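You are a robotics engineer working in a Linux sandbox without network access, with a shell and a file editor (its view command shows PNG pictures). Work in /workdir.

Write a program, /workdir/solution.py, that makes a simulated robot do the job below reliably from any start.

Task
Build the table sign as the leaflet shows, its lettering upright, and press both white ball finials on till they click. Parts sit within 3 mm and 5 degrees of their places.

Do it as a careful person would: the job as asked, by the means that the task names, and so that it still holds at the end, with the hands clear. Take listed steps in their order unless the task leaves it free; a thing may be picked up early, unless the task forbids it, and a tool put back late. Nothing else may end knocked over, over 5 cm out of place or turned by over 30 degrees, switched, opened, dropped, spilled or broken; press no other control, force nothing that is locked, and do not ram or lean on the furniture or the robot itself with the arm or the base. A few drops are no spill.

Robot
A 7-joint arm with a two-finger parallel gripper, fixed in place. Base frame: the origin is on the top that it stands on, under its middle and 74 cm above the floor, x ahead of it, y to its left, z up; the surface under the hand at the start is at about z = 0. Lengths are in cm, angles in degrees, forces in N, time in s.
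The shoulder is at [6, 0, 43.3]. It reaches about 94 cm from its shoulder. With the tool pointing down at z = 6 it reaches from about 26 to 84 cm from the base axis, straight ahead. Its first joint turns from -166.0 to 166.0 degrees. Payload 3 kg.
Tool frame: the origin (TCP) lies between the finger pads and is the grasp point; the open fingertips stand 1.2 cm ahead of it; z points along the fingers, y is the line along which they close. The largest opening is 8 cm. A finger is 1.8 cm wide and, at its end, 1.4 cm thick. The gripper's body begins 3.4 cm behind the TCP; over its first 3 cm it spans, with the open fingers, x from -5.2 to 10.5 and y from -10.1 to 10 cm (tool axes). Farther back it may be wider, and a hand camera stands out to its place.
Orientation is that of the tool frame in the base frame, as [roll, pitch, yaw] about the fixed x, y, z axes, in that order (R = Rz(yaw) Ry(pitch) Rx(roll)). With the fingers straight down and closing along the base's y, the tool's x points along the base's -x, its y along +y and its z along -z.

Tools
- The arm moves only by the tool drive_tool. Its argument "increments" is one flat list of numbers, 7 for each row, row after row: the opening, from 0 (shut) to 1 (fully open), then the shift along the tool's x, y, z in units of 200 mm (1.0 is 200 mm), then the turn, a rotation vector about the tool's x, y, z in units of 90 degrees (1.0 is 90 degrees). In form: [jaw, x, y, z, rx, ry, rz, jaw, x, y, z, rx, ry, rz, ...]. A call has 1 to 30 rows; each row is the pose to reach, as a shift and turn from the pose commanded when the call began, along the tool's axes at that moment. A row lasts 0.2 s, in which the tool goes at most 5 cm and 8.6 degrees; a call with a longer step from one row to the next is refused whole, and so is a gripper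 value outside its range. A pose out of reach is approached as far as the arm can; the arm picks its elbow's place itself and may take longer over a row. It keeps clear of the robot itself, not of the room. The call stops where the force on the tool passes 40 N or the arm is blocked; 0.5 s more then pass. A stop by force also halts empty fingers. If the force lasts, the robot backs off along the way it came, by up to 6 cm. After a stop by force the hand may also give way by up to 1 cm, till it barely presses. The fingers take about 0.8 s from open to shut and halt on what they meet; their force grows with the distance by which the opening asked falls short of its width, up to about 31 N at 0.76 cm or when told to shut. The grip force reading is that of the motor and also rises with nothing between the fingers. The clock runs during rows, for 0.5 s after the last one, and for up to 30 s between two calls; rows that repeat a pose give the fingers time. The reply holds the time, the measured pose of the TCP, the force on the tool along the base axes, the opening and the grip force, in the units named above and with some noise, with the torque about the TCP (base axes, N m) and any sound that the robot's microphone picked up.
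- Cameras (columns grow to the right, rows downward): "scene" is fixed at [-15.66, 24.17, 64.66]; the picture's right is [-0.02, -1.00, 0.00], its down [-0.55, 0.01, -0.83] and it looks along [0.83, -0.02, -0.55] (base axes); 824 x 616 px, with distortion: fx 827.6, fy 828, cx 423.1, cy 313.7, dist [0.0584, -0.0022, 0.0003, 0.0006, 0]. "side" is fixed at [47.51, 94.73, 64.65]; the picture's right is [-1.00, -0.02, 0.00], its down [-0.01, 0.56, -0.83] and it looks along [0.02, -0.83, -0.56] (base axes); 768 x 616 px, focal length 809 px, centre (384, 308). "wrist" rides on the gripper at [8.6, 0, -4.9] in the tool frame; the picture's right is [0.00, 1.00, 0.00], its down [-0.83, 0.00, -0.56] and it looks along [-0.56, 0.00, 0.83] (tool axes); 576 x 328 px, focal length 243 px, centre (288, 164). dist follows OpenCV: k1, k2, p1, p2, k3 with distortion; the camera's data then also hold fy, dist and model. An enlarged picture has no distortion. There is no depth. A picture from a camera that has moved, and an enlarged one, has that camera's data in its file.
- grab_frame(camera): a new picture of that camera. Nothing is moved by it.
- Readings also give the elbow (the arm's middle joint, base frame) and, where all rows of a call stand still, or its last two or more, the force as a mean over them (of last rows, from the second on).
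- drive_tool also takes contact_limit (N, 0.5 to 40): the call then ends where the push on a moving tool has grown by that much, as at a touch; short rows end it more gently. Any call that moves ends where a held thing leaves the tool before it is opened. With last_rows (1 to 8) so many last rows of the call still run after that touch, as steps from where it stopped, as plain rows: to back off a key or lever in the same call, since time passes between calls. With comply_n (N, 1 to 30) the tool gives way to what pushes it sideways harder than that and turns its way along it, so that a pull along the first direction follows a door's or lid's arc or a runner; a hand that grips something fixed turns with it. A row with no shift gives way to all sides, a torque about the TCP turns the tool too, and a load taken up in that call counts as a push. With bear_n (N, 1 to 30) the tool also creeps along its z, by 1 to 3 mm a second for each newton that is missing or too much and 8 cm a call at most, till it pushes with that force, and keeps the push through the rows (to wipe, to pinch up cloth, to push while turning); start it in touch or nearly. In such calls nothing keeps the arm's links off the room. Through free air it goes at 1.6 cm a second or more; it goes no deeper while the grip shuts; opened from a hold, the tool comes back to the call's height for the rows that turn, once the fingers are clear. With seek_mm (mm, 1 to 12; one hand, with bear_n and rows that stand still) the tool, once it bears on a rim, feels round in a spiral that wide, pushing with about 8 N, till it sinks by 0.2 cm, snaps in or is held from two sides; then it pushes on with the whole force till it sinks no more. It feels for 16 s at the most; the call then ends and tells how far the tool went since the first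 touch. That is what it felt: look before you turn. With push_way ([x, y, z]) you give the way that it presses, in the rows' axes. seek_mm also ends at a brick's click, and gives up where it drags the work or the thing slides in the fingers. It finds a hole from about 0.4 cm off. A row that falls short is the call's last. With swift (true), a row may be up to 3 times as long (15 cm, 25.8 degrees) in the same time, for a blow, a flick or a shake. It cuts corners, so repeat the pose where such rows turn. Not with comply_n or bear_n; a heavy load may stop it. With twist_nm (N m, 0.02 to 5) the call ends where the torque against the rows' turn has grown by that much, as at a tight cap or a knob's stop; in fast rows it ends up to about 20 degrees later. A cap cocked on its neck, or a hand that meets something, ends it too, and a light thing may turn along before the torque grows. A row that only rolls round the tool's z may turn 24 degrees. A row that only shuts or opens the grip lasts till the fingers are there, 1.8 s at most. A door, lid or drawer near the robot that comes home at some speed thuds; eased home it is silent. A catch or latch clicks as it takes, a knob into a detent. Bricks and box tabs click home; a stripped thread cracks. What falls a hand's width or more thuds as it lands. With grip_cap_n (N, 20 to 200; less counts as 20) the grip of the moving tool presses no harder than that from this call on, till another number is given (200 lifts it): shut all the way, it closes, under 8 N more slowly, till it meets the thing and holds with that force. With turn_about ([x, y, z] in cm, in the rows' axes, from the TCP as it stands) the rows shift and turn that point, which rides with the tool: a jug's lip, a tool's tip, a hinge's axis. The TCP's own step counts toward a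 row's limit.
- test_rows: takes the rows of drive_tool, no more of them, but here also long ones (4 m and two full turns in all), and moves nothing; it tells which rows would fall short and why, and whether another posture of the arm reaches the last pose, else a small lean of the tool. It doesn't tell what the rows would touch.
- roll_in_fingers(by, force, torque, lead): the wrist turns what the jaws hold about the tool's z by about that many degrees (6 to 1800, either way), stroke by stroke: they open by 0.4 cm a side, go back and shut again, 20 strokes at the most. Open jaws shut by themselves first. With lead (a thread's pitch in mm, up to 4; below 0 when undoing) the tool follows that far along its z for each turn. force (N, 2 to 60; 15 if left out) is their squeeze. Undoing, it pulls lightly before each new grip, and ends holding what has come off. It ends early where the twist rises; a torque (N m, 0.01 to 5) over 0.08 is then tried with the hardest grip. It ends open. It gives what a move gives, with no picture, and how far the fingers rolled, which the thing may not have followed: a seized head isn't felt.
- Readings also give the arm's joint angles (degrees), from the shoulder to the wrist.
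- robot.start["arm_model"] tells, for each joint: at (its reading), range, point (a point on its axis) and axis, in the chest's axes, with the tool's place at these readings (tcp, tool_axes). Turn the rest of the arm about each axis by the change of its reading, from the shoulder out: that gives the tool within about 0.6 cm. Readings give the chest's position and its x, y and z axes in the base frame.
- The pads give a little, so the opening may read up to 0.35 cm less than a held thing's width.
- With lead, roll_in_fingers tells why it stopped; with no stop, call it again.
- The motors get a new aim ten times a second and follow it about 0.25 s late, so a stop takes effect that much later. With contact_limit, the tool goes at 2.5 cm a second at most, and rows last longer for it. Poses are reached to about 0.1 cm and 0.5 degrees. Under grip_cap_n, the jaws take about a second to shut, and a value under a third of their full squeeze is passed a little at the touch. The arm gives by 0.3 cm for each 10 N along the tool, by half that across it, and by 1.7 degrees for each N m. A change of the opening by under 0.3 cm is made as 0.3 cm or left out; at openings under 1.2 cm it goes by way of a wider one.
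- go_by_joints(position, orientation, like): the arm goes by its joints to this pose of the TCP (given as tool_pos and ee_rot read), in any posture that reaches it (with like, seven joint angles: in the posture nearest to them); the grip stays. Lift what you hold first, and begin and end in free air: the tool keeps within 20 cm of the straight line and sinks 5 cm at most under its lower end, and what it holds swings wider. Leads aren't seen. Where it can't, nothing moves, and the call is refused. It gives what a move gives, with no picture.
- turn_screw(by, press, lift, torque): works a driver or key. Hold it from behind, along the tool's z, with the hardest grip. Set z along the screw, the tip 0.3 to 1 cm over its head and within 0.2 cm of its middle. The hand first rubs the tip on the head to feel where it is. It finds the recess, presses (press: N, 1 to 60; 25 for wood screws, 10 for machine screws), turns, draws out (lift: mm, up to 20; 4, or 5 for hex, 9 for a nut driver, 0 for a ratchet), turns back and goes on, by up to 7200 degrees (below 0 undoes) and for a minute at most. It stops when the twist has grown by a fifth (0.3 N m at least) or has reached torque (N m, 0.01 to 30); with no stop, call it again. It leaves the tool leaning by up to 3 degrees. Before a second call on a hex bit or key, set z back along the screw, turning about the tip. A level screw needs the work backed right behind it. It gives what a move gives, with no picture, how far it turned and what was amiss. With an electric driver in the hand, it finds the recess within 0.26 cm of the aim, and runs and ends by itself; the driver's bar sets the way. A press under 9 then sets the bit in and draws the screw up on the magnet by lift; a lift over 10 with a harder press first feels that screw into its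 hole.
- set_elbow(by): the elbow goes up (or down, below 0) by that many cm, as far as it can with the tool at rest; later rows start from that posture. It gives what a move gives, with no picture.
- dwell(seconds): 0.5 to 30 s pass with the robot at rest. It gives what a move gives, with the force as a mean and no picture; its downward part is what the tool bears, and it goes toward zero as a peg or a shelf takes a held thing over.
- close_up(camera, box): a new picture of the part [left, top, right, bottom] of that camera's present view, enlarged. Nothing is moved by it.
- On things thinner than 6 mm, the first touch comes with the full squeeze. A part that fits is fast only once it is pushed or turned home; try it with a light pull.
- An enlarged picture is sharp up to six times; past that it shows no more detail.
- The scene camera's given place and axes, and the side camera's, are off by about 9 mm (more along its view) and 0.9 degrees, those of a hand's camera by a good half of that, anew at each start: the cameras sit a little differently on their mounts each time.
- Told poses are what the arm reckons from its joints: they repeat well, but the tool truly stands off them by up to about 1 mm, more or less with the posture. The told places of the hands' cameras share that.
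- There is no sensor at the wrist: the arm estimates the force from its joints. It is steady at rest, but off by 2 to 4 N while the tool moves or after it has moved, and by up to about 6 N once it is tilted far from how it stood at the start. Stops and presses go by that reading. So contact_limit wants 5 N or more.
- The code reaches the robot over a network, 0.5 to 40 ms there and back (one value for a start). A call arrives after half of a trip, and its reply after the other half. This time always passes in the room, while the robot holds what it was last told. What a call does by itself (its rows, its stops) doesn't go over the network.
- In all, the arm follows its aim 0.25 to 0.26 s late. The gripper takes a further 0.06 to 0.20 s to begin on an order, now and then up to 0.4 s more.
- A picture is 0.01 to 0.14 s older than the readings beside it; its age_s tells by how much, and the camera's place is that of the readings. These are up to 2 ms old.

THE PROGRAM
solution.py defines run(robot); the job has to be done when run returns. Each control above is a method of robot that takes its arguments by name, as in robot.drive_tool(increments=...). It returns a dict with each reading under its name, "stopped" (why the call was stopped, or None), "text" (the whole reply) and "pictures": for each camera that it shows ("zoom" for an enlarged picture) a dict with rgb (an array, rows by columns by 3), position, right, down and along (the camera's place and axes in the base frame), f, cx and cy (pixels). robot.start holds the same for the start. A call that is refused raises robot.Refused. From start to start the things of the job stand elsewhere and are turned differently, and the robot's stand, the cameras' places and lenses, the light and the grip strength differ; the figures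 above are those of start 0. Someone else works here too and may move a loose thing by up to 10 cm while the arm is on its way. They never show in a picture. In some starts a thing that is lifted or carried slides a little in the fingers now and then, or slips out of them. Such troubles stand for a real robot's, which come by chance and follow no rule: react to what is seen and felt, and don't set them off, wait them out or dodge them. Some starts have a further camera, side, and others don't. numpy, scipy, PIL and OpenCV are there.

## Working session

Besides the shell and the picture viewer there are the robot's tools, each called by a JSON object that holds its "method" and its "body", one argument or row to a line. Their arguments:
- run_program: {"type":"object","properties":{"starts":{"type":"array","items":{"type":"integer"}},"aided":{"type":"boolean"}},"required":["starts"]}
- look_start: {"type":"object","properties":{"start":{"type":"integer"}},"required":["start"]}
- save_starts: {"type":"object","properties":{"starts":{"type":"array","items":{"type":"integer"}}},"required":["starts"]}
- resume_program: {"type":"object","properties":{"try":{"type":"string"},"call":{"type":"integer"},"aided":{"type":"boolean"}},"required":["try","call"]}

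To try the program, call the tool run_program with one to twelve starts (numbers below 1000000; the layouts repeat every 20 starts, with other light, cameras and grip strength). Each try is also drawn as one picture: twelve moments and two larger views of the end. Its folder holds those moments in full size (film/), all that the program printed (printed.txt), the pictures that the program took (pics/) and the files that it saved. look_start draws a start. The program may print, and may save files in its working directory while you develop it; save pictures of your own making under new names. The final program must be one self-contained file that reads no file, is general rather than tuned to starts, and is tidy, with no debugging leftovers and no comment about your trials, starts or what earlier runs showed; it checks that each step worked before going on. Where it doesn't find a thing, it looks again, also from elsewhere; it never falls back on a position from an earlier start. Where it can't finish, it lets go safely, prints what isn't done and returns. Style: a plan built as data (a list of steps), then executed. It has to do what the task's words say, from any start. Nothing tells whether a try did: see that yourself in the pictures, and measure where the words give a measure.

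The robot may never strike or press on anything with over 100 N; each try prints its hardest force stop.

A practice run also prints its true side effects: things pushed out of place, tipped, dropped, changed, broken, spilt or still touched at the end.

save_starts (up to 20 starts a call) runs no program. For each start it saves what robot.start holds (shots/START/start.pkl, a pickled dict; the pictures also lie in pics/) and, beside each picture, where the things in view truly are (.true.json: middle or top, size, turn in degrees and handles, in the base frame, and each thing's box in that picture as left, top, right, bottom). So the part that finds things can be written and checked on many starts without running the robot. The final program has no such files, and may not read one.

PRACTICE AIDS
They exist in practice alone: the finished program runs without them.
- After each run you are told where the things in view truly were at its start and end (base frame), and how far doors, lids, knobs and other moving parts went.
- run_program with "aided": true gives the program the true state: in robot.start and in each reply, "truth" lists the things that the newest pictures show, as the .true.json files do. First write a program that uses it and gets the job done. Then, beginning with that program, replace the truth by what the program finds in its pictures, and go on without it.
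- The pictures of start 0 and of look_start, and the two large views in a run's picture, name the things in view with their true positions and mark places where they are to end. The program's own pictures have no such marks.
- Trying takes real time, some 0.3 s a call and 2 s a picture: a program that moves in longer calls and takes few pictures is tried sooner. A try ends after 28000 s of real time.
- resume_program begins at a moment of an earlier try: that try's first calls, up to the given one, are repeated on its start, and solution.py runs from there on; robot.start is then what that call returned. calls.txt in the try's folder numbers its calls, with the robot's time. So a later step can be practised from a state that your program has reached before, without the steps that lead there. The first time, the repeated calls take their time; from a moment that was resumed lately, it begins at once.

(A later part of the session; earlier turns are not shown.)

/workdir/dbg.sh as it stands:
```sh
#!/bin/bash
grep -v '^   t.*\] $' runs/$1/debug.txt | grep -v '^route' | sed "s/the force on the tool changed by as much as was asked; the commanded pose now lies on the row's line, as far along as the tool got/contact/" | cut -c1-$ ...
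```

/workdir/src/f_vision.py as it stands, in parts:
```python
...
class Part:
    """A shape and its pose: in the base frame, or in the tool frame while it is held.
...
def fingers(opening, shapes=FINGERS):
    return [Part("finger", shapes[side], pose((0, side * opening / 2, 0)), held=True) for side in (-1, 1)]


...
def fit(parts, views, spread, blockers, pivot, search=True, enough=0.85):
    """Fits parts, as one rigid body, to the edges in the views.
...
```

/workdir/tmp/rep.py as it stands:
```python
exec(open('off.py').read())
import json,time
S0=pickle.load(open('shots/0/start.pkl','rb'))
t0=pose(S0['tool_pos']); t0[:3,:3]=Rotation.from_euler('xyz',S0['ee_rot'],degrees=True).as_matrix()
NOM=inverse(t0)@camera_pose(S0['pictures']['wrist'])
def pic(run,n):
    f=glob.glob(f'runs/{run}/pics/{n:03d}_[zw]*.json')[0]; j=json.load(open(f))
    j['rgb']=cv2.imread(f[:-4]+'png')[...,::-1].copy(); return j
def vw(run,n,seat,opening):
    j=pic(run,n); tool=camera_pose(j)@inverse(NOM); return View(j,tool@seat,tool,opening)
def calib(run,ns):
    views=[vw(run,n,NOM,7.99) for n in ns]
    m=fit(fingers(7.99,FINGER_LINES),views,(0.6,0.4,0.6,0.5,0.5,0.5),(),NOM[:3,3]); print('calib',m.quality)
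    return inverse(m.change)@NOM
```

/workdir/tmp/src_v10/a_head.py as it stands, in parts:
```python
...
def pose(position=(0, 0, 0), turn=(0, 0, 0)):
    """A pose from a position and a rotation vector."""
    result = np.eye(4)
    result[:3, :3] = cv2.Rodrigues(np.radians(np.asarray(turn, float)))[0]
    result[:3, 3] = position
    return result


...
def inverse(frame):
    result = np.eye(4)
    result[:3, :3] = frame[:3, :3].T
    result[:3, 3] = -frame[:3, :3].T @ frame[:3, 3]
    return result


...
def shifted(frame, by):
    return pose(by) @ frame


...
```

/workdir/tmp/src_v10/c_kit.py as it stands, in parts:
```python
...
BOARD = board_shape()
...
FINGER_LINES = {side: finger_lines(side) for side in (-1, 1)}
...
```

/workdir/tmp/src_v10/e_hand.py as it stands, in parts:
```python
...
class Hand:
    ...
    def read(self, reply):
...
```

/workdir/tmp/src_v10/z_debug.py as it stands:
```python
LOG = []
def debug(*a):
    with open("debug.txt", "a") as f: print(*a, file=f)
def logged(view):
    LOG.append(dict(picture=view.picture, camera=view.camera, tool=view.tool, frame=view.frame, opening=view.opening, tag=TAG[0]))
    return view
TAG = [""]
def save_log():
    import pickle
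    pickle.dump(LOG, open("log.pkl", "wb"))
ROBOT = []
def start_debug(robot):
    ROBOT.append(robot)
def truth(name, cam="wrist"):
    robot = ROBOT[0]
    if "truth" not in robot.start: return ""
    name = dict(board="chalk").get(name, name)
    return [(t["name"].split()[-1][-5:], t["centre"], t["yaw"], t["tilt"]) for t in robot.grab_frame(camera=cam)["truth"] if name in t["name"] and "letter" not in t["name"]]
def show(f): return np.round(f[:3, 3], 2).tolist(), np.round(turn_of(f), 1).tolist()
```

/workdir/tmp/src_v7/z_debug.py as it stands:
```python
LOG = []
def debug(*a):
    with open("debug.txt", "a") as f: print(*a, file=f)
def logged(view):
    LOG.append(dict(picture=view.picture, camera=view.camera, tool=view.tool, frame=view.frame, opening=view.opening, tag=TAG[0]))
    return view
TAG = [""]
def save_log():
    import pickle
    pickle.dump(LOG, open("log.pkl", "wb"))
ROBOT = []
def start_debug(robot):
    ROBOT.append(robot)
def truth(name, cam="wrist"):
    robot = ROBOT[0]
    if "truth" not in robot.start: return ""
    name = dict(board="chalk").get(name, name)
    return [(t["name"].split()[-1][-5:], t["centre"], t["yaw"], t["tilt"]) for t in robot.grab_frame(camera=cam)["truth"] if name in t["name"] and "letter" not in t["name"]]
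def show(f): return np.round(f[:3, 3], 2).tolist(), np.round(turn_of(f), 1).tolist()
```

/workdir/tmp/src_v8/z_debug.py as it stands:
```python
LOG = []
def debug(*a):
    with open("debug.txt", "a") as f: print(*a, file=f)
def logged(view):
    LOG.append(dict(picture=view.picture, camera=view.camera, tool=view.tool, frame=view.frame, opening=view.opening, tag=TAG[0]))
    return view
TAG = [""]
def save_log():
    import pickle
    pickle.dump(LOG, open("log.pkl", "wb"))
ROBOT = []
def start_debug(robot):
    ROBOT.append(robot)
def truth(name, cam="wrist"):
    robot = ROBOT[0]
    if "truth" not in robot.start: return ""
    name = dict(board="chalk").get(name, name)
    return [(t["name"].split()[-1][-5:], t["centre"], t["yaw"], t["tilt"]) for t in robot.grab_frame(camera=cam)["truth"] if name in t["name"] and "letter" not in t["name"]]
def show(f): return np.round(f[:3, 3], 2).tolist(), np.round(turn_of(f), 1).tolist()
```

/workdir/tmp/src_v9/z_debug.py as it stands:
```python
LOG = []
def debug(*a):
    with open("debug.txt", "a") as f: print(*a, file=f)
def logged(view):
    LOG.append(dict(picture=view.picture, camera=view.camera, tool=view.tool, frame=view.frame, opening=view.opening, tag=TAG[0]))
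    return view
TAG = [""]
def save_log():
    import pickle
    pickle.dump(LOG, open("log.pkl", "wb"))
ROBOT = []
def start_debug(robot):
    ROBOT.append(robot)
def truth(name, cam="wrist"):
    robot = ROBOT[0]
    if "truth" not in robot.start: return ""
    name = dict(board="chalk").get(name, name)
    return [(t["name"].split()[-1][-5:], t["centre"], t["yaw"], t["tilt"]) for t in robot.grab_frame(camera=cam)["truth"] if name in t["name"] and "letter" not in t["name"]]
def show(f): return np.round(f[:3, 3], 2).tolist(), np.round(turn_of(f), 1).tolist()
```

```bash
cd /workdir && ./dbg.sh 056_start587 400 | grep -v '^lower to [0-9]*\.[0-9]* free True' | awk '/put the first finial/{f=1} f' | sed "s/\[('foot'.*('board', [^)]*), /[/" | cut -c1-200 | head -150
```

```text
===== put the first finial on [('inial', [6.0, -28.6, 1.1], 75.0, 0), ('inial', [32.5, -45.0, 1.1], 171.0, 0), ('aflet', [6.4, -83.3, 13.3], 135.0, 0)]
best grip finial 1.5 ([-0.0, -0.0, 1.59], [-85.6, -148.2, -7.5])
elbow 2.5 2.5
fit ['finial']  q 0.93 [-0.07 -0.02 -0.01] [-0. -0.  0.] -> ([32.45, -44.98, -0.01], [-0.0, -0.0, 0.0]) n59 L61
fit ['finial'] held q 0.95 [-0.04 -0.    0.04] [-0.  -0.2 -0. ] -> ([32.45, -45.03, 5.0], [-0.2, 0.0, 0.1]) n41 L62
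TRUTH [('inial', [6.0, -28.6, 1.1], 75.0, 0), ('inial', [32.4, -45.0, 6.2], 170.0, 0)]
fit ['finial'] held q 0.94 [ 0.02 -0.   -0.02] [-0.  -0.1  0. ] -> ([29.92, -57.63, 19.92], [0.1, -0.0, -89.6]) n41 L63
TRUTH [('inial', [6.0, -28.6, 1.1], 75.0, 0), ('inial', [29.9, -57.6, 21.1], 80.0, 0)]
fit ['foot', 'post', 'post', 'board']  q 0.83 [0.1  0.04 0.  ] [ 0.  -0.   0.5] -> ([23.82, -61.17, 0.02], [-0.0, -0.0, 30.8]) n319 L64
TRUTH [('foot', [23.8, -61.2, 1.6], 30.0, 0)]
fit ['finial'] held q 0.89 [ 0.02 -0.   -0.01] [ 0.  -0.1  0. ] -> ([29.92, -57.55, 17.3], [-0.0, 0.0, -89.6]) n40 L65
TRUTH [('inial', [6.0, -28.6, 1.1], 75.0, 0), ('inial', [29.9, -57.6, 18.4], 80.0, 0)]
fit ['foot', 'post', 'post', 'board']  q 0.88 [-0.04  0.    0.  ] [ 0. -0.  0.] -> ([23.78, -61.17, 0.03], [-0.0, -0.0, 30.8]) n263 L66
TRUTH [('foot', [23.8, -61.2, 1.6], 30.0, 0)]
fit ['post']  q 0.83 [-0.01 -0.02 -0.01] [0.  0.  0.7] -> ([29.48, -57.79, 1.34], [-0.0, -0.0, 31.4]) n110 L67
   t 395.7 p [29.96, -57.5, 16.67] F [-1.7, 0.0, -1.7] w 2.18 q [-64, 36, -6, 108, 22, 40, 63] ["stopped in row 7: contact"]
lower to -0.8 free False left [0.01 0.01 0.15] [-0. -0. -0.]
stroke [ 0.05 -0.05 -0.01] 2.2 0
stroke [ 0.    0.   -0.01] 6.5 0
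stroke [-0.01 -0.07 -0.02] 12.0 0
stroke [ 0.03 -0.07 -0.04] 14.1 0
   t 400.9 p [30.0, -57.6, 16.51] F [-0.6, -0.1, 15.8] w 2.17 q [-64, 36, -6, 108, 22, 39, 63] ['heard: snap']
stroke [ 0.04 -0.1  -0.16] 15.8 1
eased [-0.06 -0.04 -0.13] -1.9 1
fit ['finial']  q 0.92 [ 0.01  0.02 -0.02] [ 0.  0. -0.] -> ([29.92, -57.51, 14.91], [0.0, -0.0, -88.6]) n59 L68
TRUTH [('inial', [6.0, -28.6, 1.1], 75.0, 0), ('inial', [29.9, -57.5, 16.1], 80.0, 0)]
===== have the first finial click home [('inial', [6.0, -28.6, 1.1], 75.0, 0), ('inial', [29.9, -57.5, 16.1], 80.0, 0), ('aflet', [6.4, -83.3, 13.3], 135.0, 0)]
===== put the second finial on [('inial', [6.0, -28.6, 1.1], 75.0, 0), ('inial', [29.9, -57.5, 16.1], 80.0, 0), ('aflet', [6.4, -83.3, 13.3], 135.0, 0)]
best grip finial 6.7 ([-0.0, -0.0, 1.69], [-145.6, -84.0, -25.7])
elbow 2.8 2.8
fit ['finial']  q 0.86 [-0.04  0.04 -0.  ] [-0.  0. -0.] -> ([6.07, -28.55, -0.01], [-0.0, 0.0, 0.0]) n56 L69
fit ['finial'] held q 0.93 [-0.02 -0.    0.03] [ 0.  -0.1 -0. ] -> ([6.12, -28.5, 4.99], [-0.2, -0.1, 0.2]) n41 L70
TRUTH [('inial', [6.1, -28.5, 6.1], 75.0, 0), ('inial', [29.9, -57.5, 16.1], 80.0, 0)]
   t 435.6 p [6.0, -31.4, 21.92] F [-0.8, 0.6, -2.2] w 0.0 q [-73, -6, -20, 160, 6, 42, 11] ['heard: thud', 'stopped in row 17: the held thing left the tool; the commanded pose is now the measured one
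TROUBLE the finial is not in the fingers [('inial', [7.3, -26.0, 1.1], 72.0, 0), ('inial', [29.9, -57.5, 16.1], 80.0, 0), ('mount', [-19.8, -11.3, 1.6], 135.0, 0), ('frame', [-26.2, -17.7, 1.5], 135.0
spot finial ([7.26, -26.01, 0.0], [0.0, 0.0, 0.0]) 0.78
fit ['finial']  q 0.97 [ 0.04 -0.05 -0.  ] [0. 0. 0.] -> ([7.3, -26.06, -0.0], [0.0, 0.0, 0.0]) n47 L72
spot finial ([-2.99, -23.26, 0.0], [0.0, 0.0, 0.0]) 0.78
fit ['finial']  q 0.39 [-0.04 -0.21  0.  ] [-0. -0.  0.] -> ([-3.03, -23.48, 0.0], [-0.0, -0.0, 0.0]) n52 L73
spot finial ([-12.74, -23.76, 0.0], [0.0, 0.0, 0.0]) 0.78
fit ['finial']  q 0.37 [-0.01 -0.2  -0.  ] [ 0.  0. -0.] -> ([-12.75, -23.96, -0.0], [0.0, 0.0, -0.0]) n55 L74
BY JOINTS [ -47.   -9.  -55.  145.   -8.   46. -156.] [-102.   -5.    0.  145.    3.   46. -163.]
fit ['finial']  q 0.91 [-0.03 -0.07 -0.  ] [ 0. -0. -0.] -> ([7.27, -26.13, 0.04], [0.0, -0.0, -0.0]) n61 L77
fit ['finial']  q 0.94 [ 0.06  0.02 -0.  ] [-0.  0. -0.] -> ([7.36, -26.04, 0.04], [-0.0, 0.0, -0.0]) n54 L77
fit ['finial']  q 0.98 [ 0.07 -0.08 -0.  ] [ 0.  0. -0.] -> ([7.37, -26.14, 0.04], [0.0, 0.0, -0.0]) n61 L77
fit ['finial']  q 0.61 [ 0.    0.01 -0.  ] [ 0. -0.  0.] -> ([6.72, -25.43, 0.42], [21.5, 46.2, -39.1]) n60 L77
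fit ['finial']  q 0.79 [-0. -0.  0.] [ 0.  0. -0.] -> ([6.71, -25.45, 0.42], [21.5, 46.2, -39.1]) n58 L77
fit ['finial']  q 0.78 [ 0.02 -0.01 -0.  ] [-0. -0. -0.] -> ([6.74, -25.45, 0.42], [21.5, 46.2, -39.1]) n54 L77
fit ['finial']  q 0.73 [ 0.01  0.01 -0.  ] [-0.1 -0.3 -0.7] -> ([6.73, -25.44, 0.42], [21.7, 45.8, -39.7]) n173 L77
fit ['finial']  q 0.54 [-0.01 -0.02 -0.  ] [ 0.  0. -0.] -> ([6.83, -25.14, 1.15], [55.4, 87.0, -46.8]) n54 L77
fit ['finial']  q 0.63 [-0.  0. -0.] [-0. -0. -0.] -> ([6.83, -25.12, 1.15], [55.4, 87.0, -46.8]) n104 L77
fit ['finial']  q 0.89 [-0. -0. -0.] [-0. -0.  0.] -> ([6.84, -25.12, 1.14], [55.4, 87.0, -46.8]) n58 L77
fit ['finial']  q 0.68 [ 0.01  0.01 -0.  ] [-0.1 -0.1 -0.9] -> ([6.85, -25.11, 1.14], [56.2, 86.5, -47.4]) n218 L77
fit ['finial']  q 0.90 [ 0.01  0.01 -0.  ] [ 0. -0. -0.] -> ([7.3, -26.06, 0.04], [-0.5, 0.7, -1.5]) n61 L77
fit ['finial']  q 0.94 [ 0.01 -0.   -0.  ] [-0. -0. -0.] -> ([7.29, -26.07, 0.04], [-0.5, 0.7, -1.5]) n54 L77
fit ['finial']  q 0.98 [-0.02  0.01 -0.  ] [ 0.  0. -0.] -> ([7.27, -26.06, 0.04], [-0.5, 0.7, -1.5]) n61 L77
fit ['finial']  q 0.95 [-0.01 -0.   -0.  ] [-0.2  0.3 -0.5] -> ([7.28, -26.07, 0.04], [-0.7, 1.0, -2.0]) n176 L77
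EXAMINED finial q 0.95 [  7.3  -26.06   1.19] lean 1 [(50, 49), (99, 50), (1, 88)] [('inial', [7.3, -26.0, 1.1], 72.0, 0), ('inial', [29.9, -57.5, 16.1], 80.0, 0)]
best grip finial 8.6 ([0.0, 0.0, 1.74], [-76.4, -132.3, -20.5])
elbow 2.8 2.8
fit ['finial']  q 0.96 [ 0.02  0.02 -0.  ] [-0. -0.  0.] -> ([7.32, -26.04, -0.0], [-0.0, -0.0, 0.0]) n54 L78
fit ['finial'] held q 0.87 [-0.06 -0.    0.04] [0. 0. 0.] -> ([7.35, -26.01, 4.93], [-0.1, -0.2, -0.0]) n42 L79
TRUTH [('inial', [7.3, -26.0, 6.1], 72.0, 0), ('inial', [29.9, -57.5, 16.1], 80.0, 0)]
   t 550.2 p [10.65, -44.78, 22.37] F [-0.1, 1.1, -2.8] w 0.0 q [-92, 12, 13, 137, -30, 49, -36] ['heard: thud', 'stopped in row 30: the held thing left the tool; the commanded pose is now the measure
TROUBLE the finial is not in the fingers [('inial', [16.0, -44.4, 1.2], -79.0, 87), ('inial', [29.9, -57.5, 16.1], 80.0, 0), ('aflet', [6.4, -83.3, 13.3], 135.0, 0)] [('foot', [23.8, -61.2, 1.6], 30.0
spot finial ([16.26, -44.51, 0.0], [0.0, 0.0, 0.0]) 0.8
fit ['finial']  q 0.70 [-0.22  0.07  0.  ] [-0.  0. -0.] -> ([16.04, -44.44, 0.0], [-0.0, 0.0, -0.0]) n54 L81
spot finial ([-7.99, -27.76, 0.0], [0.0, 0.0, 0.0]) 0.73
fit ['finial']  q 0.43 [-0.09 -0.03  0.  ] [ 0. -0. -0.] -> ([-8.08, -27.79, 0.0], [0.0, -0.0, -0.0]) n56 L82
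spot finial ([-12.74, -23.76, 0.0], [0.0, 0.0, 0.0]) 0.73
fit ['finial']  q 0.39 [-0.01  0.04  0.  ] [-0.  0. -0.] -> ([-12.75, -23.72, 0.0], [-0.0, 0.0, -0.0]) n57 L83
fit ['finial']  q 0.52 [-0.    0.08 -0.  ] [ 0.  0. -0.] -> ([16.04, -44.36, 0.04], [0.0, 0.0, -0.0]) n61 L86
fit ['finial']  q 0.63 [-0.01 -0.03  0.  ] [-0. -0.  0.] -> ([16.03, -44.47, 0.05], [-0.0, -0.0, 0.0]) n61 L86
fit ['finial']  q 0.58 [0.12 0.03 0.  ] [-0. -0. -0.] -> ([16.17, -44.4, 0.05], [-0.0, -0.0, -0.0]) n57 L86
fit ['finial']  q 0.43 [-0.01 -0.07 -0.  ] [0. 0. 0.] -> ([16.7, -44.77, 0.31], [-57.7, 11.1, 149.8]) n55 L86
fit ['finial']  q 0.91 [-0.01 -0.    0.  ] [0. 0. 0.] -> ([16.71, -44.7, 0.31], [-57.7, 11.1, 149.8]) n56 L86
fit ['finial']  q 0.68 [ 0.    0.01 -0.  ] [ 0.  0. -0.] -> ([16.72, -44.69, 0.31], [-57.7, 11.1, 149.8]) n54 L86
fit ['finial']  q 0.69 [-0.02  0.01 -0.02] [0.4 1.7 0.1] -> ([16.69, -44.69, 0.3], [-55.4, 10.9, 150.7]) n166 L86
fit ['finial']  q 0.87 [0.03 0.07 0.  ] [-0. -0. -0.] -> ([17.08, -44.18, 1.03], [118.1, 10.8, -122.1]) n58 L86
fit ['finial']  q 0.93 [ 0. -0. -0.] [ 0. -0.  0.] -> ([17.05, -44.24, 1.03], [118.1, 10.8, -122.1]) n113 L86
fit ['finial']  q 0.91 [-0.1  -0.02 -0.  ] [-0. -0. -0.] -> ([16.95, -44.26, 1.03], [118.1, 10.8, -122.1]) n56 L86
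fit ['finial']  q 0.91 [0. 0. 0.] [-0.8 -0.4  0.1] -> ([17.05, -44.24, 1.03], [118.0, 10.0, -121.4]) n228 L86
fit ['finial']  q 0.87 [-0.  0. -0.] [ 0. -0. -0.] -> ([17.05, -44.23, 1.03], [117.4, 10.2, -121.3]) n57 L86
fit ['finial']  q 0.92 [ 0. -0. -0.] [ 0. -0. -0.] -> ([17.05, -44.24, 1.03], [117.4, 10.2, -121.3]) n113 L86
fit ['finial']  q 0.91 [-0.  0.  0.] [-0. -0. -0.] -> ([17.05, -44.23, 1.03], [117.4, 10.2, -121.3]) n56 L86
fit ['finial']  q 0.91 [ 0. -0.  0.] [-0.6 -0.4 -0.3] -> ([17.05, -44.24, 1.03], [117.7, 9.3, -120.8]) n228 L86
EXAMINED finial q 0.91 [ 15.93 -44.48   1.07] lean 88 [(40, 40), (88, 105), (88, 105)] [('inial', [16.0, -44.4, 1.2], -78.0, 89), ('inial', [29.9, -57.5, 16.1], 80.0, 0)]
best grip finial inf False
free spot [ 17. -36.   0.] 16.95008832578878 1.0
set aside 42 pick slant 20 handle 1.2 put slant 50 lean 88 -> 22
elbow 0.6 0.6
fit ['finial']  q 0.90 [-0.02  0.04 -0.04] [0.  0.  0.1] -> ([17.03, -44.2, 1.11], [117.6, 9.4, -120.8]) n61 L87
fit ['finial'] held q 0.88 [ 0.03 -0.02  0.03] [-0.  -0.2 -0. ] -> ([17.0, -44.25, 6.06], [117.8, 9.4, -120.6]) n36 L88
TRUTH [('inial', [16.0, -44.5, 6.1], -79.0, 89), ('inial', [29.9, -57.5, 16.1], 80.0, 0)]
   t 662.6 p [18.97, -41.7, 20.78] F [-0.4, 0.9, -0.2] w 0.0 q [-64, 10, -12, 144, 32, 37, -105] ['heard: thud', 'stopped in row 18: the held thing left the tool; the commanded pose is now the measure
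TROUBLE the finial is not in the fingers [('inial', [22.8, -41.3, 1.2], -102.0, 122), ('inial', [29.9, -57.5, 16.1], 80.0, 0), ('aflet', [6.4, -83.3, 13.3], 135.0, 0)] [('foot', [23.8, -61.2, 1.6], 30
spot finial ([23.01, -41.26, 0.0], [0.0, 0.0, 0.0]) 0.78
fit ['finial']  q 0.63 [-0.    0.08 -0.  ] [-0. -0.  0.] -> ([23.01, -41.18, -0.0], [-0.0, -0.0, 0.0]) n53 L90
spot finial ([-7.99, -27.76, 0.0], [0.0, 0.0, 0.0]) 0.72
fit ['finial']  q 0.39 [-0.14 -0.02  0.  ] [ 0.  0. -0.] -> ([-8.13, -27.78, 0.0], [0.0, 0.0, -0.0]) n57 L91
spot finial ([-12.99, -23.76, 0.0], [0.0, 0.0, 0.0]) 0.71
fit ['finial']  q 0.45 [0.03 0.02 0.  ] [-0. -0. -0.] -> ([-12.96, -23.74, 0.0], [-0.0, -0.0, -0.0]) n60 L92
fit ['finial']  q 0.49 [-0.03 -0.04  0.  ] [-0.  0. -0.] -> ([22.98, -41.22, 0.05], [-0.0, 0.0, -0.0]) n61 L95
fit ['finial']  q 0.50 [-0.16 -0.05 -0.  ] [0. 0. 0.] -> ([22.85, -41.23, 0.04], [0.0, 0.0, 0.0]) n61 L95
fit ['finial']  q 0.70 [-0.07 -0.13 -0.  ] [-0.  0. -0.] -> ([22.94, -41.31, 0.04], [-0.0, 0.0, -0.0]) n61 L95
fit ['finial']  q 0.47 [-0.16 -0.12 -0.  ] [-0.  0. -0.] -> ([22.27, -41.89, 0.48], [-22.9, 50.0, 37.5]) n58 L95
fit ['finial']  q 0.74 [0.03 0.04 0.  ] [ 0. -0. -0.] -> ([22.46, -41.73, 0.48], [-22.9, 50.0, 37.5]) n55 L95
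fit ['finial']  q 0.95 [-0.  0.  0.] [-0. -0.  0.] -> ([22.43, -41.77, 0.48], [-22.9, 50.0, 37.5]) n55 L95
fit ['finial']  q 0.73 [-0.01 -0.    0.  ] [-0.2  0.3 -0.2] -> ([22.42, -41.77, 0.48], [-22.9, 50.4, 37.3]) n169 L95
fit ['finial']  q 0.70 [0.14 0.11 0.  ] [-0.  0. -0.] -> ([23.71, -40.46, 1.62], [126.9, 65.2, -73.8]) n102 L95
fit ['finial']  q 0.72 [-0.   -0.03  0.  ] [ 0.  0. -0.] -> ([23.57, -40.6, 1.61], [126.9, 65.2, -73.8]) n102 L95
fit ['finial']  q 0.87 [-0.   -0.01 -0.  ] [ 0.  0. -0.] -> ([23.57, -40.58, 1.61], [126.9, 65.2, -73.8]) n125 L95
fit ['finial']  q 0.78 [ 0.01 -0.   -0.  ] [-0.1  0.2 -0.5] -> ([23.58, -40.57, 1.61], [127.1, 64.8, -74.3]) n331 L95
fit ['finial']  q 0.72 [-0.  0.  0.] [-0.  0. -0.] -> ([23.58, -40.57, 1.61], [130.1, 49.0, -68.7]) n102 L95
fit ['finial']  q 0.72 [ 0. -0.  0.] [0. 0. 0.] -> ([23.58, -40.58, 1.61], [130.1, 49.0, -68.7]) n104 L95
fit ['finial']  q 0.86 [-0. -0. -0.] [-0. -0.  0.] -> ([23.58, -40.58, 1.61], [130.1, 49.0, -68.7]) n126 L95
fit ['finial']  q 0.78 [ 0. -0. -0.] [ 0.   0.3 -0. ] -> ([23.58, -40.57, 1.61], [130.0, 49.1, -69.1]) n332 L95
EXAMINED finial q 0.78 [ 22.92 -41.28   1.  ] lean 122 [(54, 47), (122, 109), (122, 109)] [('inial', [22.8, -41.3, 1.2], -102.0, 122), ('inial', [29.9, -57.5, 16.1], 80.0, 0)]
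best grip finial inf False
free spot [ 17. -36.   0.] 16.95008832578878 1.0
free spot [ 25. -40.   0.] 14.019531472989533 1.0
free spot [ 29. -34.   0.] 18.70762554352116 1.0
free spot [ 11. -32.   0.] 15.922705870770203 0.9895833333333334
set aside 109 pick slant 10 handle 0.9 put slant 30 lean 122 -> 86
elbow 2.6 2.6
fit ['finial']  q 0.94 [-0.08 -0.08 -0.05] [ 0.1 -0.1 -0.1] -> ([23.5, -40.66, 1.69], [127.4, 64.7, -74.2]) n58 L96
fit ['finial'] held q 0.88 [-0.08  0.06  0.02] [-0.   0.1 -0. ] -> ([23.46, -40.51, 6.66], [127.0, 64.7, -74.2]) n38 L97
TRUTH [('inial', [22.8, -41.3, 6.2], -101.0, 121), ('inial', [29.9, -57.5, 16.1], 80.0, 0)]
BY JOINTS [-14.  24. -45. 129.   2.  60. -32.] [-60.  36.  -0. 125. -20.  47. -13.]
spot finial ([24.51, -39.76, 0.0], [0.0, 0.0, 0.0]) 0.8
fit ['finial']  q 0.68 [-0.09  0.03  0.  ] [-0. -0. -0.] -> ([24.42, -39.73, 0.0], [-0.0, -0.0, -0.0]) n53 L99
spot finial ([-2.99, -23.26, 0.0], [0.0, 0.0, 0.0]) 0.73
fit ['finial']  q 0.36 [ 0.06 -0.02 -0.  ] [-0.  0.  0.] -> ([-2.93, -23.28, -0.0], [-0.0, 0.0, 0.0]) n57 L100
spot finial ([-7.99, -27.76, 0.0], [0.0, 0.0, 0.0]) 0.7
fit ['finial']  q 0.39 [-0.14 -0.07  0.  ] [-0. -0. -0.] -> ([-8.13, -27.84, 0.0], [-0.0, -0.0, -0.0]) n57 L101
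fit ['finial']  q 0.89 [-0.01  0.02  0.  ] [-0. -0. -0.] -> ([24.41, -39.71, 0.05], [-0.0, -0.0, -0.0]) n61 L104
fit ['finial']  q 0.57 [ 0.01 -0.07 -0.  ] [-0.  0. -0.] -> ([24.43, -39.81, 0.04], [-0.0, 0.0, -0.0]) n57 L104
fit ['finial']  q 0.47 [ 0.08  0.09 -0.  ] [ 0. -0. -0.] -> ([24.51, -39.64, 0.04], [0.0, -0.0, -0.0]) n61 L104
fit ['finial']  q 0.92 [-0.  0.  0.] [ 0.  0. -0.] -> ([23.89, -38.91, 0.8], [38.0, 70.6, -48.2]) n61 L104
fit ['finial']  q 0.59 [ 0.04 -0.01 -0.  ] [-0. -0.  0.] -> ([23.94, -38.92, 0.8], [38.0, 70.6, -48.2]) n99 L104
fit ['finial']  q 0.54 [ 0.01 -0.07  0.  ] [-0. -0. -0.] -> ([23.91, -38.98, 0.81], [38.0, 70.6, -48.2]) n57 L104
fit ['finial']  q 0.66 [ 0.01  0.   -0.01] [-0.7  0.2 -0.6] -> ([23.91, -38.91, 0.8], [37.8, 70.4, -49.1]) n222 L104
fit ['finial']  q 0.89 [ 0. -0. -0.] [-0. -0.  0.] -> ([24.44, -39.75, 0.05], [-1.0, -0.4, -1.2]) n61 L104
fit ['finial']  q 0.57 [-0.04  0.01 -0.  ] [-0.  0. -0.] -> ([24.39, -39.74, 0.05], [-1.0, -0.4, -1.2]) n57 L104
fit ['finial']  q 0.47 [-0.01  0.06 -0.  ] [ 0. -0. -0.] -> ([24.42, -39.7, 0.04], [-1.0, -0.4, -1.2]) n62 L104
fit ['finial']  q 0.65 [ 0. -0. -0.] [-0.1 -0.2 -0.2] -> ([24.43, -39.75, 0.04], [-1.1, -0.6, -1.4]) n180 L104
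fit ['finial']  q 0.85 [-0.01  0.01  0.  ] [0. 0. 0.] -> ([24.95, -40.58, 1.28], [-102.5, 56.9, 83.2]) n123 L104
fit ['finial']  q 0.96 [ 0.03  0.04 -0.  ] [0. 0. 0.] -> ([24.99, -40.55, 1.28], [-102.5, 56.9, 83.2]) n57 L104
fit ['finial']  q 0.71 [-0.05 -0.04  0.  ] [0. 0. 0.] -> ([24.9, -40.63, 1.28], [-102.5, 56.9, 83.2]) n102 L104
fit ['finial']  q 0.88 [ 0.    0.   -0.01] [0.5 0.6 0.3] -> ([24.96, -40.59, 1.27], [-102.0, 56.6, 84.0]) n236 L104
```

```bash
cd /workdir && ./dbg.sh 056_start587 300 | grep -E 'TROUBLE|left the tool|set aside|=====' | sed "s/\[('foot'.*//; s/\[('inial.*//" | cut -c1-200; ls -d runs/*start587 runs/*start583 runs/*start556 runs/*start552; for r in runs/*start587 runs/*start583 runs/*start556 runs/*start552 runs/*start611; do echo $r; cat $r/printed.txt | cut -c1-120 | sort | uniq -c; done
```

```text
===== find the finials 
===== find the wall behind the table 
===== keep the finials within reach 
===== stand the first post in the foot 
===== stand the second post in the foot 
===== slide the board down the grooves 
===== put the first finial on 
===== have the first finial click home 
===== put the second finial on 
   t 435.6 p [6.0, -31.4, 21.92] F [-0.8, 0.6, -2.2] w 0.0 q [-73, -6, -20, 160, 6, 42, 11] ['heard: thud', 'stopped in row 17: the held thing left the tool; the commanded pose is now the measured one
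TROUBLE the finial is not in the fingers 
   t 550.2 p [10.65, -44.78, 22.37] F [-0.1, 1.1, -2.8] w 0.0 q [-92, 12, 13, 137, -30, 49, -36] ['heard: thud', 'stopped in row 30: the held thing left the tool; the commanded pose is now the measure
TROUBLE the finial is not in the fingers 
set aside 42 pick slant 20 handle 1.2 put slant 50 lean 88 -> 22
   t 662.6 p [18.97, -41.7, 20.78] F [-0.4, 0.9, -0.2] w 0.0 q [-64, 10, -12, 144, 32, 37, -105] ['heard: thud', 'stopped in row 18: the held thing left the tool; the commanded pose is now the measure
TROUBLE the finial is not in the fingers 
set aside 109 pick slant 10 handle 0.9 put slant 30 lean 122 -> 86
set aside 76 pick slant 20 handle 1.0 put slant 50 lean 101 -> 34
   t 937.2 p [25.13, -33.35, 14.4] F [-0.5, -0.3, -1.8] w 0.0 q [-32, 34, -20, 124, -7, 71, -18] ['heard: thud', 'stopped in row 8: the held thing left the tool; the commanded pose is now the measured
TROUBLE the finial is not in the fingers 
   t 1055.5 p [22.69, -47.72, 21.58] F [0.7, 1.3, -2.3] w 0.0 q [-72, 16, 2, 133, -5, 36, 16] ['heard: thud', 'stopped in row 26: the held thing left the tool; the commanded pose is now the measured o
TROUBLE the finial is not in the fingers 
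set aside 125 pick slant 10 handle 1.2 put slant 20 lean 88 -> 79
   t 1178.7 p [26.04, -41.65, 21.56] F [-1.7, -1.2, -3.4] w 0.0 q [-72, 10, 7, 142, -4, 33, -95] ['heard: thud', 'stopped in row 30: the held thing left the tool; the commanded pose is now the measure
TROUBLE the finial is not in the fingers 
set aside 50 pick slant 10 handle 1.2 put slant 50 lean 89 -> 32
   t 1300.1 p [18.63, -39.3, 18.18] F [-0.6, 1.6, -1.1] w 0.0 q [-62, 28, 0, 122, -24, 76, -16] ['heard: thud', 'stopped in row 4: the held thing left the tool; the commanded pose is now the measured 
TROUBLE the finial is not in the fingers 
set aside 114 pick slant 20 handle 0.9 put slant 20 lean 122 -> 86
set aside 27 pick slant 20 handle 0.9 put slant 50 lean 76 -> 6
   t 1631.7 p [17.88, -33.45, 20.46] F [-0.5, 0.0, -0.3] w 0.0 q [-71, 10, -8, 144, 27, 59, -72] ['heard: thud', 'stopped in row 6: the held thing left the tool; the commanded pose is now the measured
TROUBLE the finial is not in the fingers 
set aside 79 pick slant 21 handle 1.0 put slant 50 lean 101 -> 31
===== have the second finial click home 
===== check the finished sign 
===== end 
runs/045_start552
runs/045_start556
runs/048_start583
runs/048_start587
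runs/049_start583
runs/056_start552
runs/056_start556
runs/056_start583
runs/056_start587
runs/048_start587
      1 Not done: put the second finial on; have the second finial click home; check the finished sign.
      9 Setback while trying to put the second finial on: the finial could not be found again.
      1 Setback while trying to put the second finial on: the finial is not in the fingers.
runs/056_start587
      8 Setback while trying to put the second finial on: the finial is not in the fingers.
      1 The sign is built.
runs/048_start583
      1 Not done: slide the board down the grooves; put the first finial on; have the first finial click home; put the second fi
      1 Setback while trying to slide the board down the grooves: the board has slid far in the fingers.
      1 Setback while trying to slide the board down the grooves: the board is not in the fingers.
      8 Setback while trying to slide the board down the grooves: the hand cannot get at the board where it lies.
runs/049_start583
      1 DROP 10 1.5 [[-1.3, -0.6, 1.1]] along [np.float64(1.3)]
      1 DROP 10 1.5 [[2.9, 8.1, 1.1]] along [np.float64(-3.5)]
      1 DROP 10 1.5 [[6.8, -14.1, 1.2]] along [np.float64(-5.8)]
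      1 DROP 21 1.5 [[0.9, 7.6, 1.2]] along [np.float64(-1.5)]
      1 DROP 21 1.5 [[1.2, 2.0, 1.2]] along [np.float64(-1.4)]
      1 DROP 21 1.5 [[1.3, 8.3, 1.1]] along [np.float64(-1.9)]
      1 DROP 21 3.6 [[-1.8, -9.4, 1.1]] along [np.float64(2.5)]
      1 DROP 21 3.6 [[-10.4, -2.0, 1.1]] along [np.float64(10.5)]
      1 DROP 21 3.6 [[5.6, 9.2, 1.1]] along [np.float64(-6.3)]
      1 DROP 5 1.5 [[-1.9, 7.1, 1.1]] along [np.float64(1.3)]
      1 DROP 5 1.5 [[1.5, 10.9, 1.2]] along [np.float64(-2.3)]
      1 DROP 5 1.5 [[2.9, -1.9, 1.1]] along [np.float64(-2.8)]
runs/056_start583
      1 Setback while trying to put the second finial on: the finial is not in the fingers.
      1 The sign is built.
runs/045_start556
      1 Not done: put the first finial on; have the first finial click home; put the second finial on; have the second finial cl
      9 Setback while trying to put the first finial on: the finial could not be found again.
      1 Setback while trying to put the first finial on: the finial is not in the fingers.
runs/056_start556
      1 Setback while trying to put the first finial on: the finial is not in the fingers.
      1 The sign is built.
runs/045_start552
      1 Not done: put the second finial on; have the second finial click home; check the finished sign.
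      9 Setback while trying to put the second finial on: the fingers met something on the way to the finial.
      1 Setback while trying to put the second finial on: the finial is not in the fingers.
runs/056_start552
      1 Setback while trying to put the second finial on: the finial is not in the fingers.
      1 Setback while trying to slide the board down the grooves: the board does not go in.
      1 The sign is built.
runs/053_start611
      1 Not done: put the second finial on; have the second finial click home; check the finished sign.
      2 Setback while trying to put the first finial on: the finial is not in the fingers.
      1 Setback while trying to put the first finial on: the finial is not where it was seen.
     10 Setback while trying to put the second finial on: the hand has no room to move the finial.
runs/056_start611
      1 Setback while trying to slide the board down the grooves: the board does not go in.
      1 Setback while trying to stand the second post in the foot: the post has slid far in the fingers.
      1 The sign is built.
```

```bash
cd /workdir && cat src/e_hand.py; sed -n 1,120p src/i_scout.py; diff -r src tmp/src_v10
```

```text
# ---------------------------------------------------------------- moving the hand

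def line(start, goal, step, turn=7.5):
    """Evenly spaced poses after start, the last of them goal."""
    move = inverse(start) @ goal
    shift, spin = move[:3, 3], turn_of(move)
    count = int(max(1, np.ceil(norm(shift) / step), np.ceil(norm(spin) / turn)))
    return [start @ pose(shift * k / count, spin * k / count) for k in range(1, count + 1)]


class Hand:
    """Drives the tool and keeps the newest readings. aim is the pose that was last commanded."""

    def __init__(self, robot):
        self.robot, self.clicks = robot, 0
        self.read(robot.start)
        self.aim = self.tool
        self.jaw = min(self.opening / MAX_OPENING, 1.0)

    def read(self, reply):
        self.tool = pose(reply["tool_pos"])
        self.tool[:3, :3] = Rotation.from_euler("xyz", reply["ee_rot"], degrees=True).as_matrix()
        self.joints = np.array(reply["joint angles"], float)
        self.opening, self.force = reply["gripper_width"], np.array(reply["contact_force"], float)
        self.stopped = reply["stopped"]
        sounds = [line for line in reply["text"].splitlines() if line.startswith("heard")]
        self.clicks += any("snap" in line or "click" in line for line in sounds)
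        debug("   t", reply["t"], "p", reply["tool_pos"], "F", reply["contact_force"], "w", self.opening, "q", self.joints.round().astype(int).tolist(), [l for l in reply["text"].split("\n") if not l.startswith(("t:", "tool_pos", "ee_rot", "contact_force", "torque", "gripper_", "joint", "elbow", "chest", "mean f"))] or "")  # DEBUG

    def drive(self, poses, **options):
        """Goes through the poses, one row each. Tells whether the hand got to the last one."""
        while poses:
            steps = [inverse(self.aim) @ p for p in poses[:30]]
            steps = list(itertools.takewhile(lambda s: norm(turn_of(s)) < 165, steps))
            rows = [[self.jaw, *(s[:3, 3] / 20), *(turn_of(s) / 90)] for s in steps]
            self.read(self.robot.drive_tool(increments=np.ravel(rows).tolist(), **options))
            self.aim, poses = poses[len(steps) - 1], poses[len(steps):]
            lag = inverse(self.aim) @ self.tool
            if self.stopped or norm(lag[:3, 3]) > 1.5 or norm(turn_of(lag)) > 4:
                self.aim = self.tool
                return False
        return True

    def go(self, goal, step=3.0, **options):
        return self.drive(line(self.aim, goal, step), **options)

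    def feel(self, goal, step=0.5):
        """Goes to the goal unless something pushes back first."""
        return self.go(goal, step, contact_limit=8)

    def set_opening(self, width):
        self.jaw = min(width / MAX_OPENING, 1.0)
        self.drive([self.aim] * 4)

    def rest(self):
        """Lets the arm come to rest in free air; later moves start from where it then stands."""
        self.read(self.robot.dwell(seconds=0.5))
        self.aim = self.tool

    def swing(self, goal, joints):
        """Goes to the goal by the joints, ending in the posture nearest to the given one."""
        angles = Rotation.from_matrix(goal[:3, :3]).as_euler("xyz", degrees=True)
        try:
            self.read(self.robot.go_by_joints(position=goal[:3, 3].tolist(), orientation=angles.tolist(),
                                              like=joints.tolist()))
        except self.robot.Refused as why:
            debug("REFUSED", goal[:3, 3].round(), joints.round(), why)  # DEBUG
            return False
        self.aim = self.tool
        return not self.stopped


# ---------------------------------------------------------------- getting about and looking

LANDMARKS = ("foot", "rack", "easel")
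SURVEY_HEIGHT, SIDE_VIEW_HEIGHT = 42.0, 34.0
FEASIBLE = 100.0
"""Costs below this are within the arm's reach and keep clear of everything."""
CONVINCING = {"post": (130, 0.7), "board": (50, 0.55), "finial": (0, 0.7)}
"""For a missing part to count as found: the least weight of its confirmed edges, and their least share."""


def on_table(shift, turn):
    """The spread of a thing that stands level at a known height."""
    return shift, shift, 0.02, 0.01, 0.01, turn


class Scout:
    """Moves the arm about in free air, and finds and measures things."""

    def __init__(self, robot):
        self.hand, self.arm = Hand(robot), Arm(robot.start)
        self.eyes, self.space = Eyes(robot, self.hand), Space(self.arm)
        self.space.sites.append(self.hand.tool[:2, 3])
        self.bearing = heading(self.hand.tool[:3, 3] - self.arm.base)
        self.overviews, self.missing = [], []

    def named(self, name):
        return [part for part in self.space.parts if part.name == name]

    def load(self):
        return next((part for part in self.space.parts if part.held), None)

    def sign(self):
        return self.named("foot") + [part for part in self.space.parts if part.mounted]

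    def lose(self, part):
        """Notes that a part has to be looked for, near where it was last thought to be."""
        part.frame, part.held, part.mounted, part.bumps = part.at(self.hand.tool), False, False, []
        self.space.parts.remove(part)
        self.missing.append(part)

    def check_grip(self):
        part = self.load()
        if part and self.hand.opening < BOARD_THICKNESS / 2:
            self.lose(part)
            raise Trouble(f"the {part.name} is not in the fingers")

    def rise(self, height):
        for frame in self.arm.lifts(self.hand.aim, height):
            self.hand.go(frame)
        self.hand.rest()

    def follow(self, stops):
        """Drives the tool along the way that postures give it, gently with a load. Tells whether it got there."""
        path = [self.hand.aim, *self.arm.chain(between(stops, 1))[0]]
        return self.hand.drive(thinned(path, 1.2 if self.load() else 3.6))

    def swing(self, stops):
        """Goes through postures by the joints. Tells whether the arm got to the last one."""
        postures = between(stops, 30)
        return all(map(self.hand.swing, self.arm.chain(postures)[0], postures))

    def unfold(self):
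        """Brings the elbow on top, which the planned postures count on.

        An arm that is hooked round the stand's mast backs off it, and gets past it by standing up straight.
        """
        hand = self.hand
        self.rise(SURVEY_HEIGHT)
        home = self.vantage(self.bearing, 38)
        end = self.arm.solve([home])[0][0]
        if hand.swing(home, end):
            return
        if MAST.distance(hand.aim[:3, 3]) < 20:
            hand.go(shifted(hand.aim, (MAST.middle + (-10, 20, 0) - hand.aim[:3, 3]) * (1, 1, 0)))
        turn, lean, twist = hand.joints[:3]
        tall = [(*upper, 0, 20, 0) for upper in ((turn, lean, twist, 45), (turn, -5, twist, 15), (end[0], -5, 0, 15))]
        if not self.swing([hand.joints, *tall, end]):
            raise Trouble("the arm cannot get its elbow on top")

    def strays(self, joints):
        return np.abs(self.hand.joints - joints).max() > 35

    def arrived(self, there):
        """Lets the arm come to rest after a move, and checks that it met nothing and lost nothing."""
        hand = self.hand
        struck = "force" in (hand.stopped or "")
        hand.rest()
        self.check_grip()
        if struck or norm(hand.force) > 10:
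            hand.go(shifted(hand.aim, 0.1 * hand.force), 0.5)
            raise Trouble("the arm met something on its way")
        return there

    def travel(self, goal):
        """Goes to the goal through free air: by the joints where the arm would not keep to the planned posture."""
        hand = self.hand
        by_joints = self.strays(self.arm.solve([hand.aim])[0][0])
        for tried in range(3):
            route = self.space.route(hand.joints, hand.aim, goal, hand.opening, self.load())
            if route:
                across, down = route
                by_joints and debug("BY JOINTS", hand.joints.round(), across[-1].round())  # DEBUG
                there = self.swing(across) if by_joints else self.follow(across)
                if self.arrived(there) and not self.strays(across[-1]) and self.arrived(self.follow(down)):
                    return self.arrived(hand.go(goal))
            if tried < 2 and (by_joints or not route):
                self.unfold()
            by_joints = True
        raise Trouble("there is no free way for the arm")

    def visit(self, goal):
        """Goes to a pose that is only one of several to look from. Tells whether the arm got there."""
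        try:
            self.travel(goal)
        except Trouble:
            return False
        return True

diff -r src/f_vision.py tmp/src_v10/f_vision.py
189c189
< def fit(parts, views, spread, blockers, pivot, search=True, enough=0.85):
---
> def fit(parts, views, spread, blockers, pivot, search=True):
193c193
<     The search ends at a quality that is enough; without it, only the edges right beside its own are tried.
---
>     Without search, only the edges right beside its own are tried, which is quick.
225c225
<         if best.quality > enough:
---
>         if best.quality > 0.85:
diff -r src/h_space.py tmp/src_v10/h_space.py
129,130c129,130
< def thinned(path, step):
<     """Keeps poses of a dense path about a step apart, closer together in turns and at both ends."""
---
> def thinned(path):
>     """Keeps as few poses of a dense path as the rows allow, closer together at both ends."""
132c132
<     lengths = [max(norm(move[:3, 3]) / step, norm(turn_of(move)) / 6.8) for move in moves]
---
>     lengths = [max(norm(move[:3, 3]) / 3.6, norm(turn_of(move)) / 6.8) for move in moves]
diff -r src/i_scout.py tmp/src_v10/i_scout.py
55,57c55,56
<         """Drives the tool along the way that postures give it, gently with a load. Tells whether it got there."""
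<         path = [self.hand.aim, *self.arm.chain(between(stops, 1))[0]]
<         return self.hand.drive(thinned(path, 1.2 if self.load() else 3.6))
---
>         """Drives the tool along the way that postures give it. Tells whether it got to the end."""
>         return self.hand.drive(thinned([self.hand.aim, *self.arm.chain(between(stops, 1))[0]]))
142,143c141,142
<     def see_fingers(self, slack):
<         """Moves the wrist camera's seat to where its view of the fingers puts it. Tells how well they then fit."""
---
>     def calibrate(self):
>         """Learns how the wrist camera sits, from its view of the fingers."""
144a144
>         hand.set_opening(MAX_OPENING)
146,164c146,151
<                  for view in self.pictures(finger, finger.shape.solids[0], slack=slack)]
<         spread = (0.6, 0.4, 0.6, 0.5, 0.5, 0.5)
<         match = fit(fingers(hand.opening, FINGER_LINES), views, spread, (), eyes.seat[:3, 3], enough=0.93)
<         eyes.seat = inverse(match.change) @ eyes.seat
<         debug("mount q %.3f n %d" % match[1:], eyes.seat[:3, 3].round(3), turn_of(inverse(match.change)).round(2))  # DEBUG
<         return match.quality
< 
<     def calibrate(self):
<         """Learns how the wrist camera sits: first roughly where, then closely. Tells whether it did."""
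<         eyes, told = self.eyes, self.eyes.seat
<         self.hand.set_opening(MAX_OPENING)
<         for guess in ((0, 0, 0), (0, 0, 1), (0, 0, -1), (-1, 0, 0.5), (1, 0, -0.5)):
<             eyes.seat = shifted(told, guess)
<             if self.see_fingers(1.5) > 0.6:
<                 eyes.seat = shifted(told, (eyes.seat - told)[:3, 3])
<                 if self.see_fingers(0.5) > 0.88:
<                     return True
<         eyes.seat = told
<         return False
---
>                  for view in self.pictures(finger, finger.shape.solids[0], slack=0.5)]
>         match = fit(fingers(hand.opening, FINGER_LINES), views, (0.6, 0.4, 0.6, 0.5, 0.5, 0.5), (), eyes.seat[:3, 3])
>         debug("mount q", match.quality)  # DEBUG
>         if match.quality > 0.8:
>             eyes.seat = inverse(match.change) @ eyes.seat
>         return match.quality > 0.8
```

```bash
cd /workdir && cat off.py; cat > tmp/bz.py <<'EOF'
exec(open('tmp/rep.py').read())
def seat_of(run,pairs):
    seat=NOM
    for k,ns in enumerate(pairs):
        views=[vw(run,n,seat,7.99) for n in ns]
        m=fit(fingers(7.99,FINGER_LINES),views,(0.6,0.4,0.6,0.5,0.5,0.5),(),seat[:3,3],enough=0.93)
        seat=inverse(m.change)@seat
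        if k==0: seat=shifted(NOM,(seat-NOM)[:3,3])
    return seat
run='056_start611'
seat=seat_of(run,[(17,18),(19,20)]); print(seat[:3,3])
grip=pose((0,0,4.3),(0,-170,0))
for ns in ((280,281,282,283),(293,294,295,296),(302,303,304,305)):
    views=[vw(run,n,seat,0.29) for n in ns]
    for dz in (0,0.7,1.4,2.1,2.8):
        part=Part('board',BOARD,inverse(grip)@pose((0,0,-dz)),held=True)
        for k in range(3):
            m=fit([part],views,(0.4,0.03,0.4,0.2,4,0.3),fingers(0.29),(0,0,0.4))
            part.frame=m.change@part.frame
        print(ns[0],dz,'q %.3f'%m.quality,int(m.count),show(views[0].tool@part.frame))
EOF
PYTHONPATH=. python3 tmp/bz.py
```

```text
import glob,pickle,os
_src=''.join(open(f).read() for f in ['src/z_debug.py']+sorted(glob.glob('src/[a-w]*_*.py')))
exec(compile(_src,'all','exec'))
def debug(*a): pass
from scipy.optimize import least_squares
from mont import mont
RUNS=['006_start5']+['007_start%d'%k for k in (0,2,3,8,9,10,11,18,27)]
def load(r): return pickle.load(open(f'runs/{r}/log.pkl','rb'))
def mk(l,mount=None,seat=None):
    fr=l['frame'] if mount is None or l['camera']!='wrist' else l['tool']@mount@seat
    v=View(l['picture'],fr,l['tool'],l['opening']); v.camera=l['camera']; return v
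def draw(view,parts,blockers=(),gain=1.5,im=None,col=(0,255,0)):
    if im is None: im=cv2.convertScaleAbs(view.rgb[...,::-1].copy(),alpha=gain)
    px=trace(parts,np.eye(4),np.zeros(3),view,blockers)[0]
    for u in px: im[int(u[1]),int(u[0])]=col; im[int(u[1]),int(u[0])-1]=col
    return im
np.set_printoptions(suppress=True,linewidth=200,precision=3)Traceback (most recent call last):
  File "/workdir/tmp/bz.py", line 1, in <module>
    exec(open('tmp/rep.py').read())
    ~~~~^^^^^^^^^^^^^^^^^^^^^^^^^^^
  File "<string>", line 1, in <module>
  File "<string>", line 3, in <module>
  File "all", line 29, in <module>
ModuleNotFoundError: No module named 'cv2'
```

```bash
cd /workdir && echo $PYTHONPATH; python3 tmp/bz.py
```

```text
[ 8.167  0.317 -5.251]
280 0 q 0.799 387 ([27.38, 36.92, 11.35], [1.2, -2.2, 88.8])
280 0.7 q 0.815 400 ([27.44, 36.99, 10.02], [0.5, -0.9, 88.6])
280 1.4 q 0.816 400 ([27.44, 36.99, 10.02], [0.5, -0.9, 88.6])
280 2.1 q 0.815 400 ([27.44, 36.99, 10.02], [0.5, -0.9, 88.6])
280 2.8 q 0.817 403 ([27.44, 36.99, 9.99], [0.3, -0.6, 88.7])
293 0 q 0.884 242 ([2.24, 70.6, 26.34], [0.1, -0.1, 114.6])
293 0.7 q 0.874 385 ([2.25, 70.61, 26.38], [0.1, -0.2, 114.4])
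293 1.4 q 0.899 410 ([2.27, 70.64, 24.98], [-1.0, 1.0, 114.4])
293 2.1 q 0.898 410 ([2.27, 70.64, 24.98], [-1.0, 1.0, 114.4])
293 2.8 q 0.896 410 ([2.27, 70.64, 24.98], [-1.0, 1.0, 114.4])
302 0 q 0.899 381 ([2.27, 70.7, 21.54], [0.5, 0.1, 114.9])
302 0.7 q 0.901 381 ([2.27, 70.7, 21.54], [0.5, 0.1, 114.9])
302 1.4 q 0.915 409 ([2.28, 70.73, 20.07], [-0.7, 1.4, 115.0])
302 2.1 q 0.915 409 ([2.28, 70.73, 20.07], [-0.7, 1.4, 115.0])
302 2.8 q 0.915 409 ([2.28, 70.73, 20.07], [-0.7, 1.4, 115.0])
```

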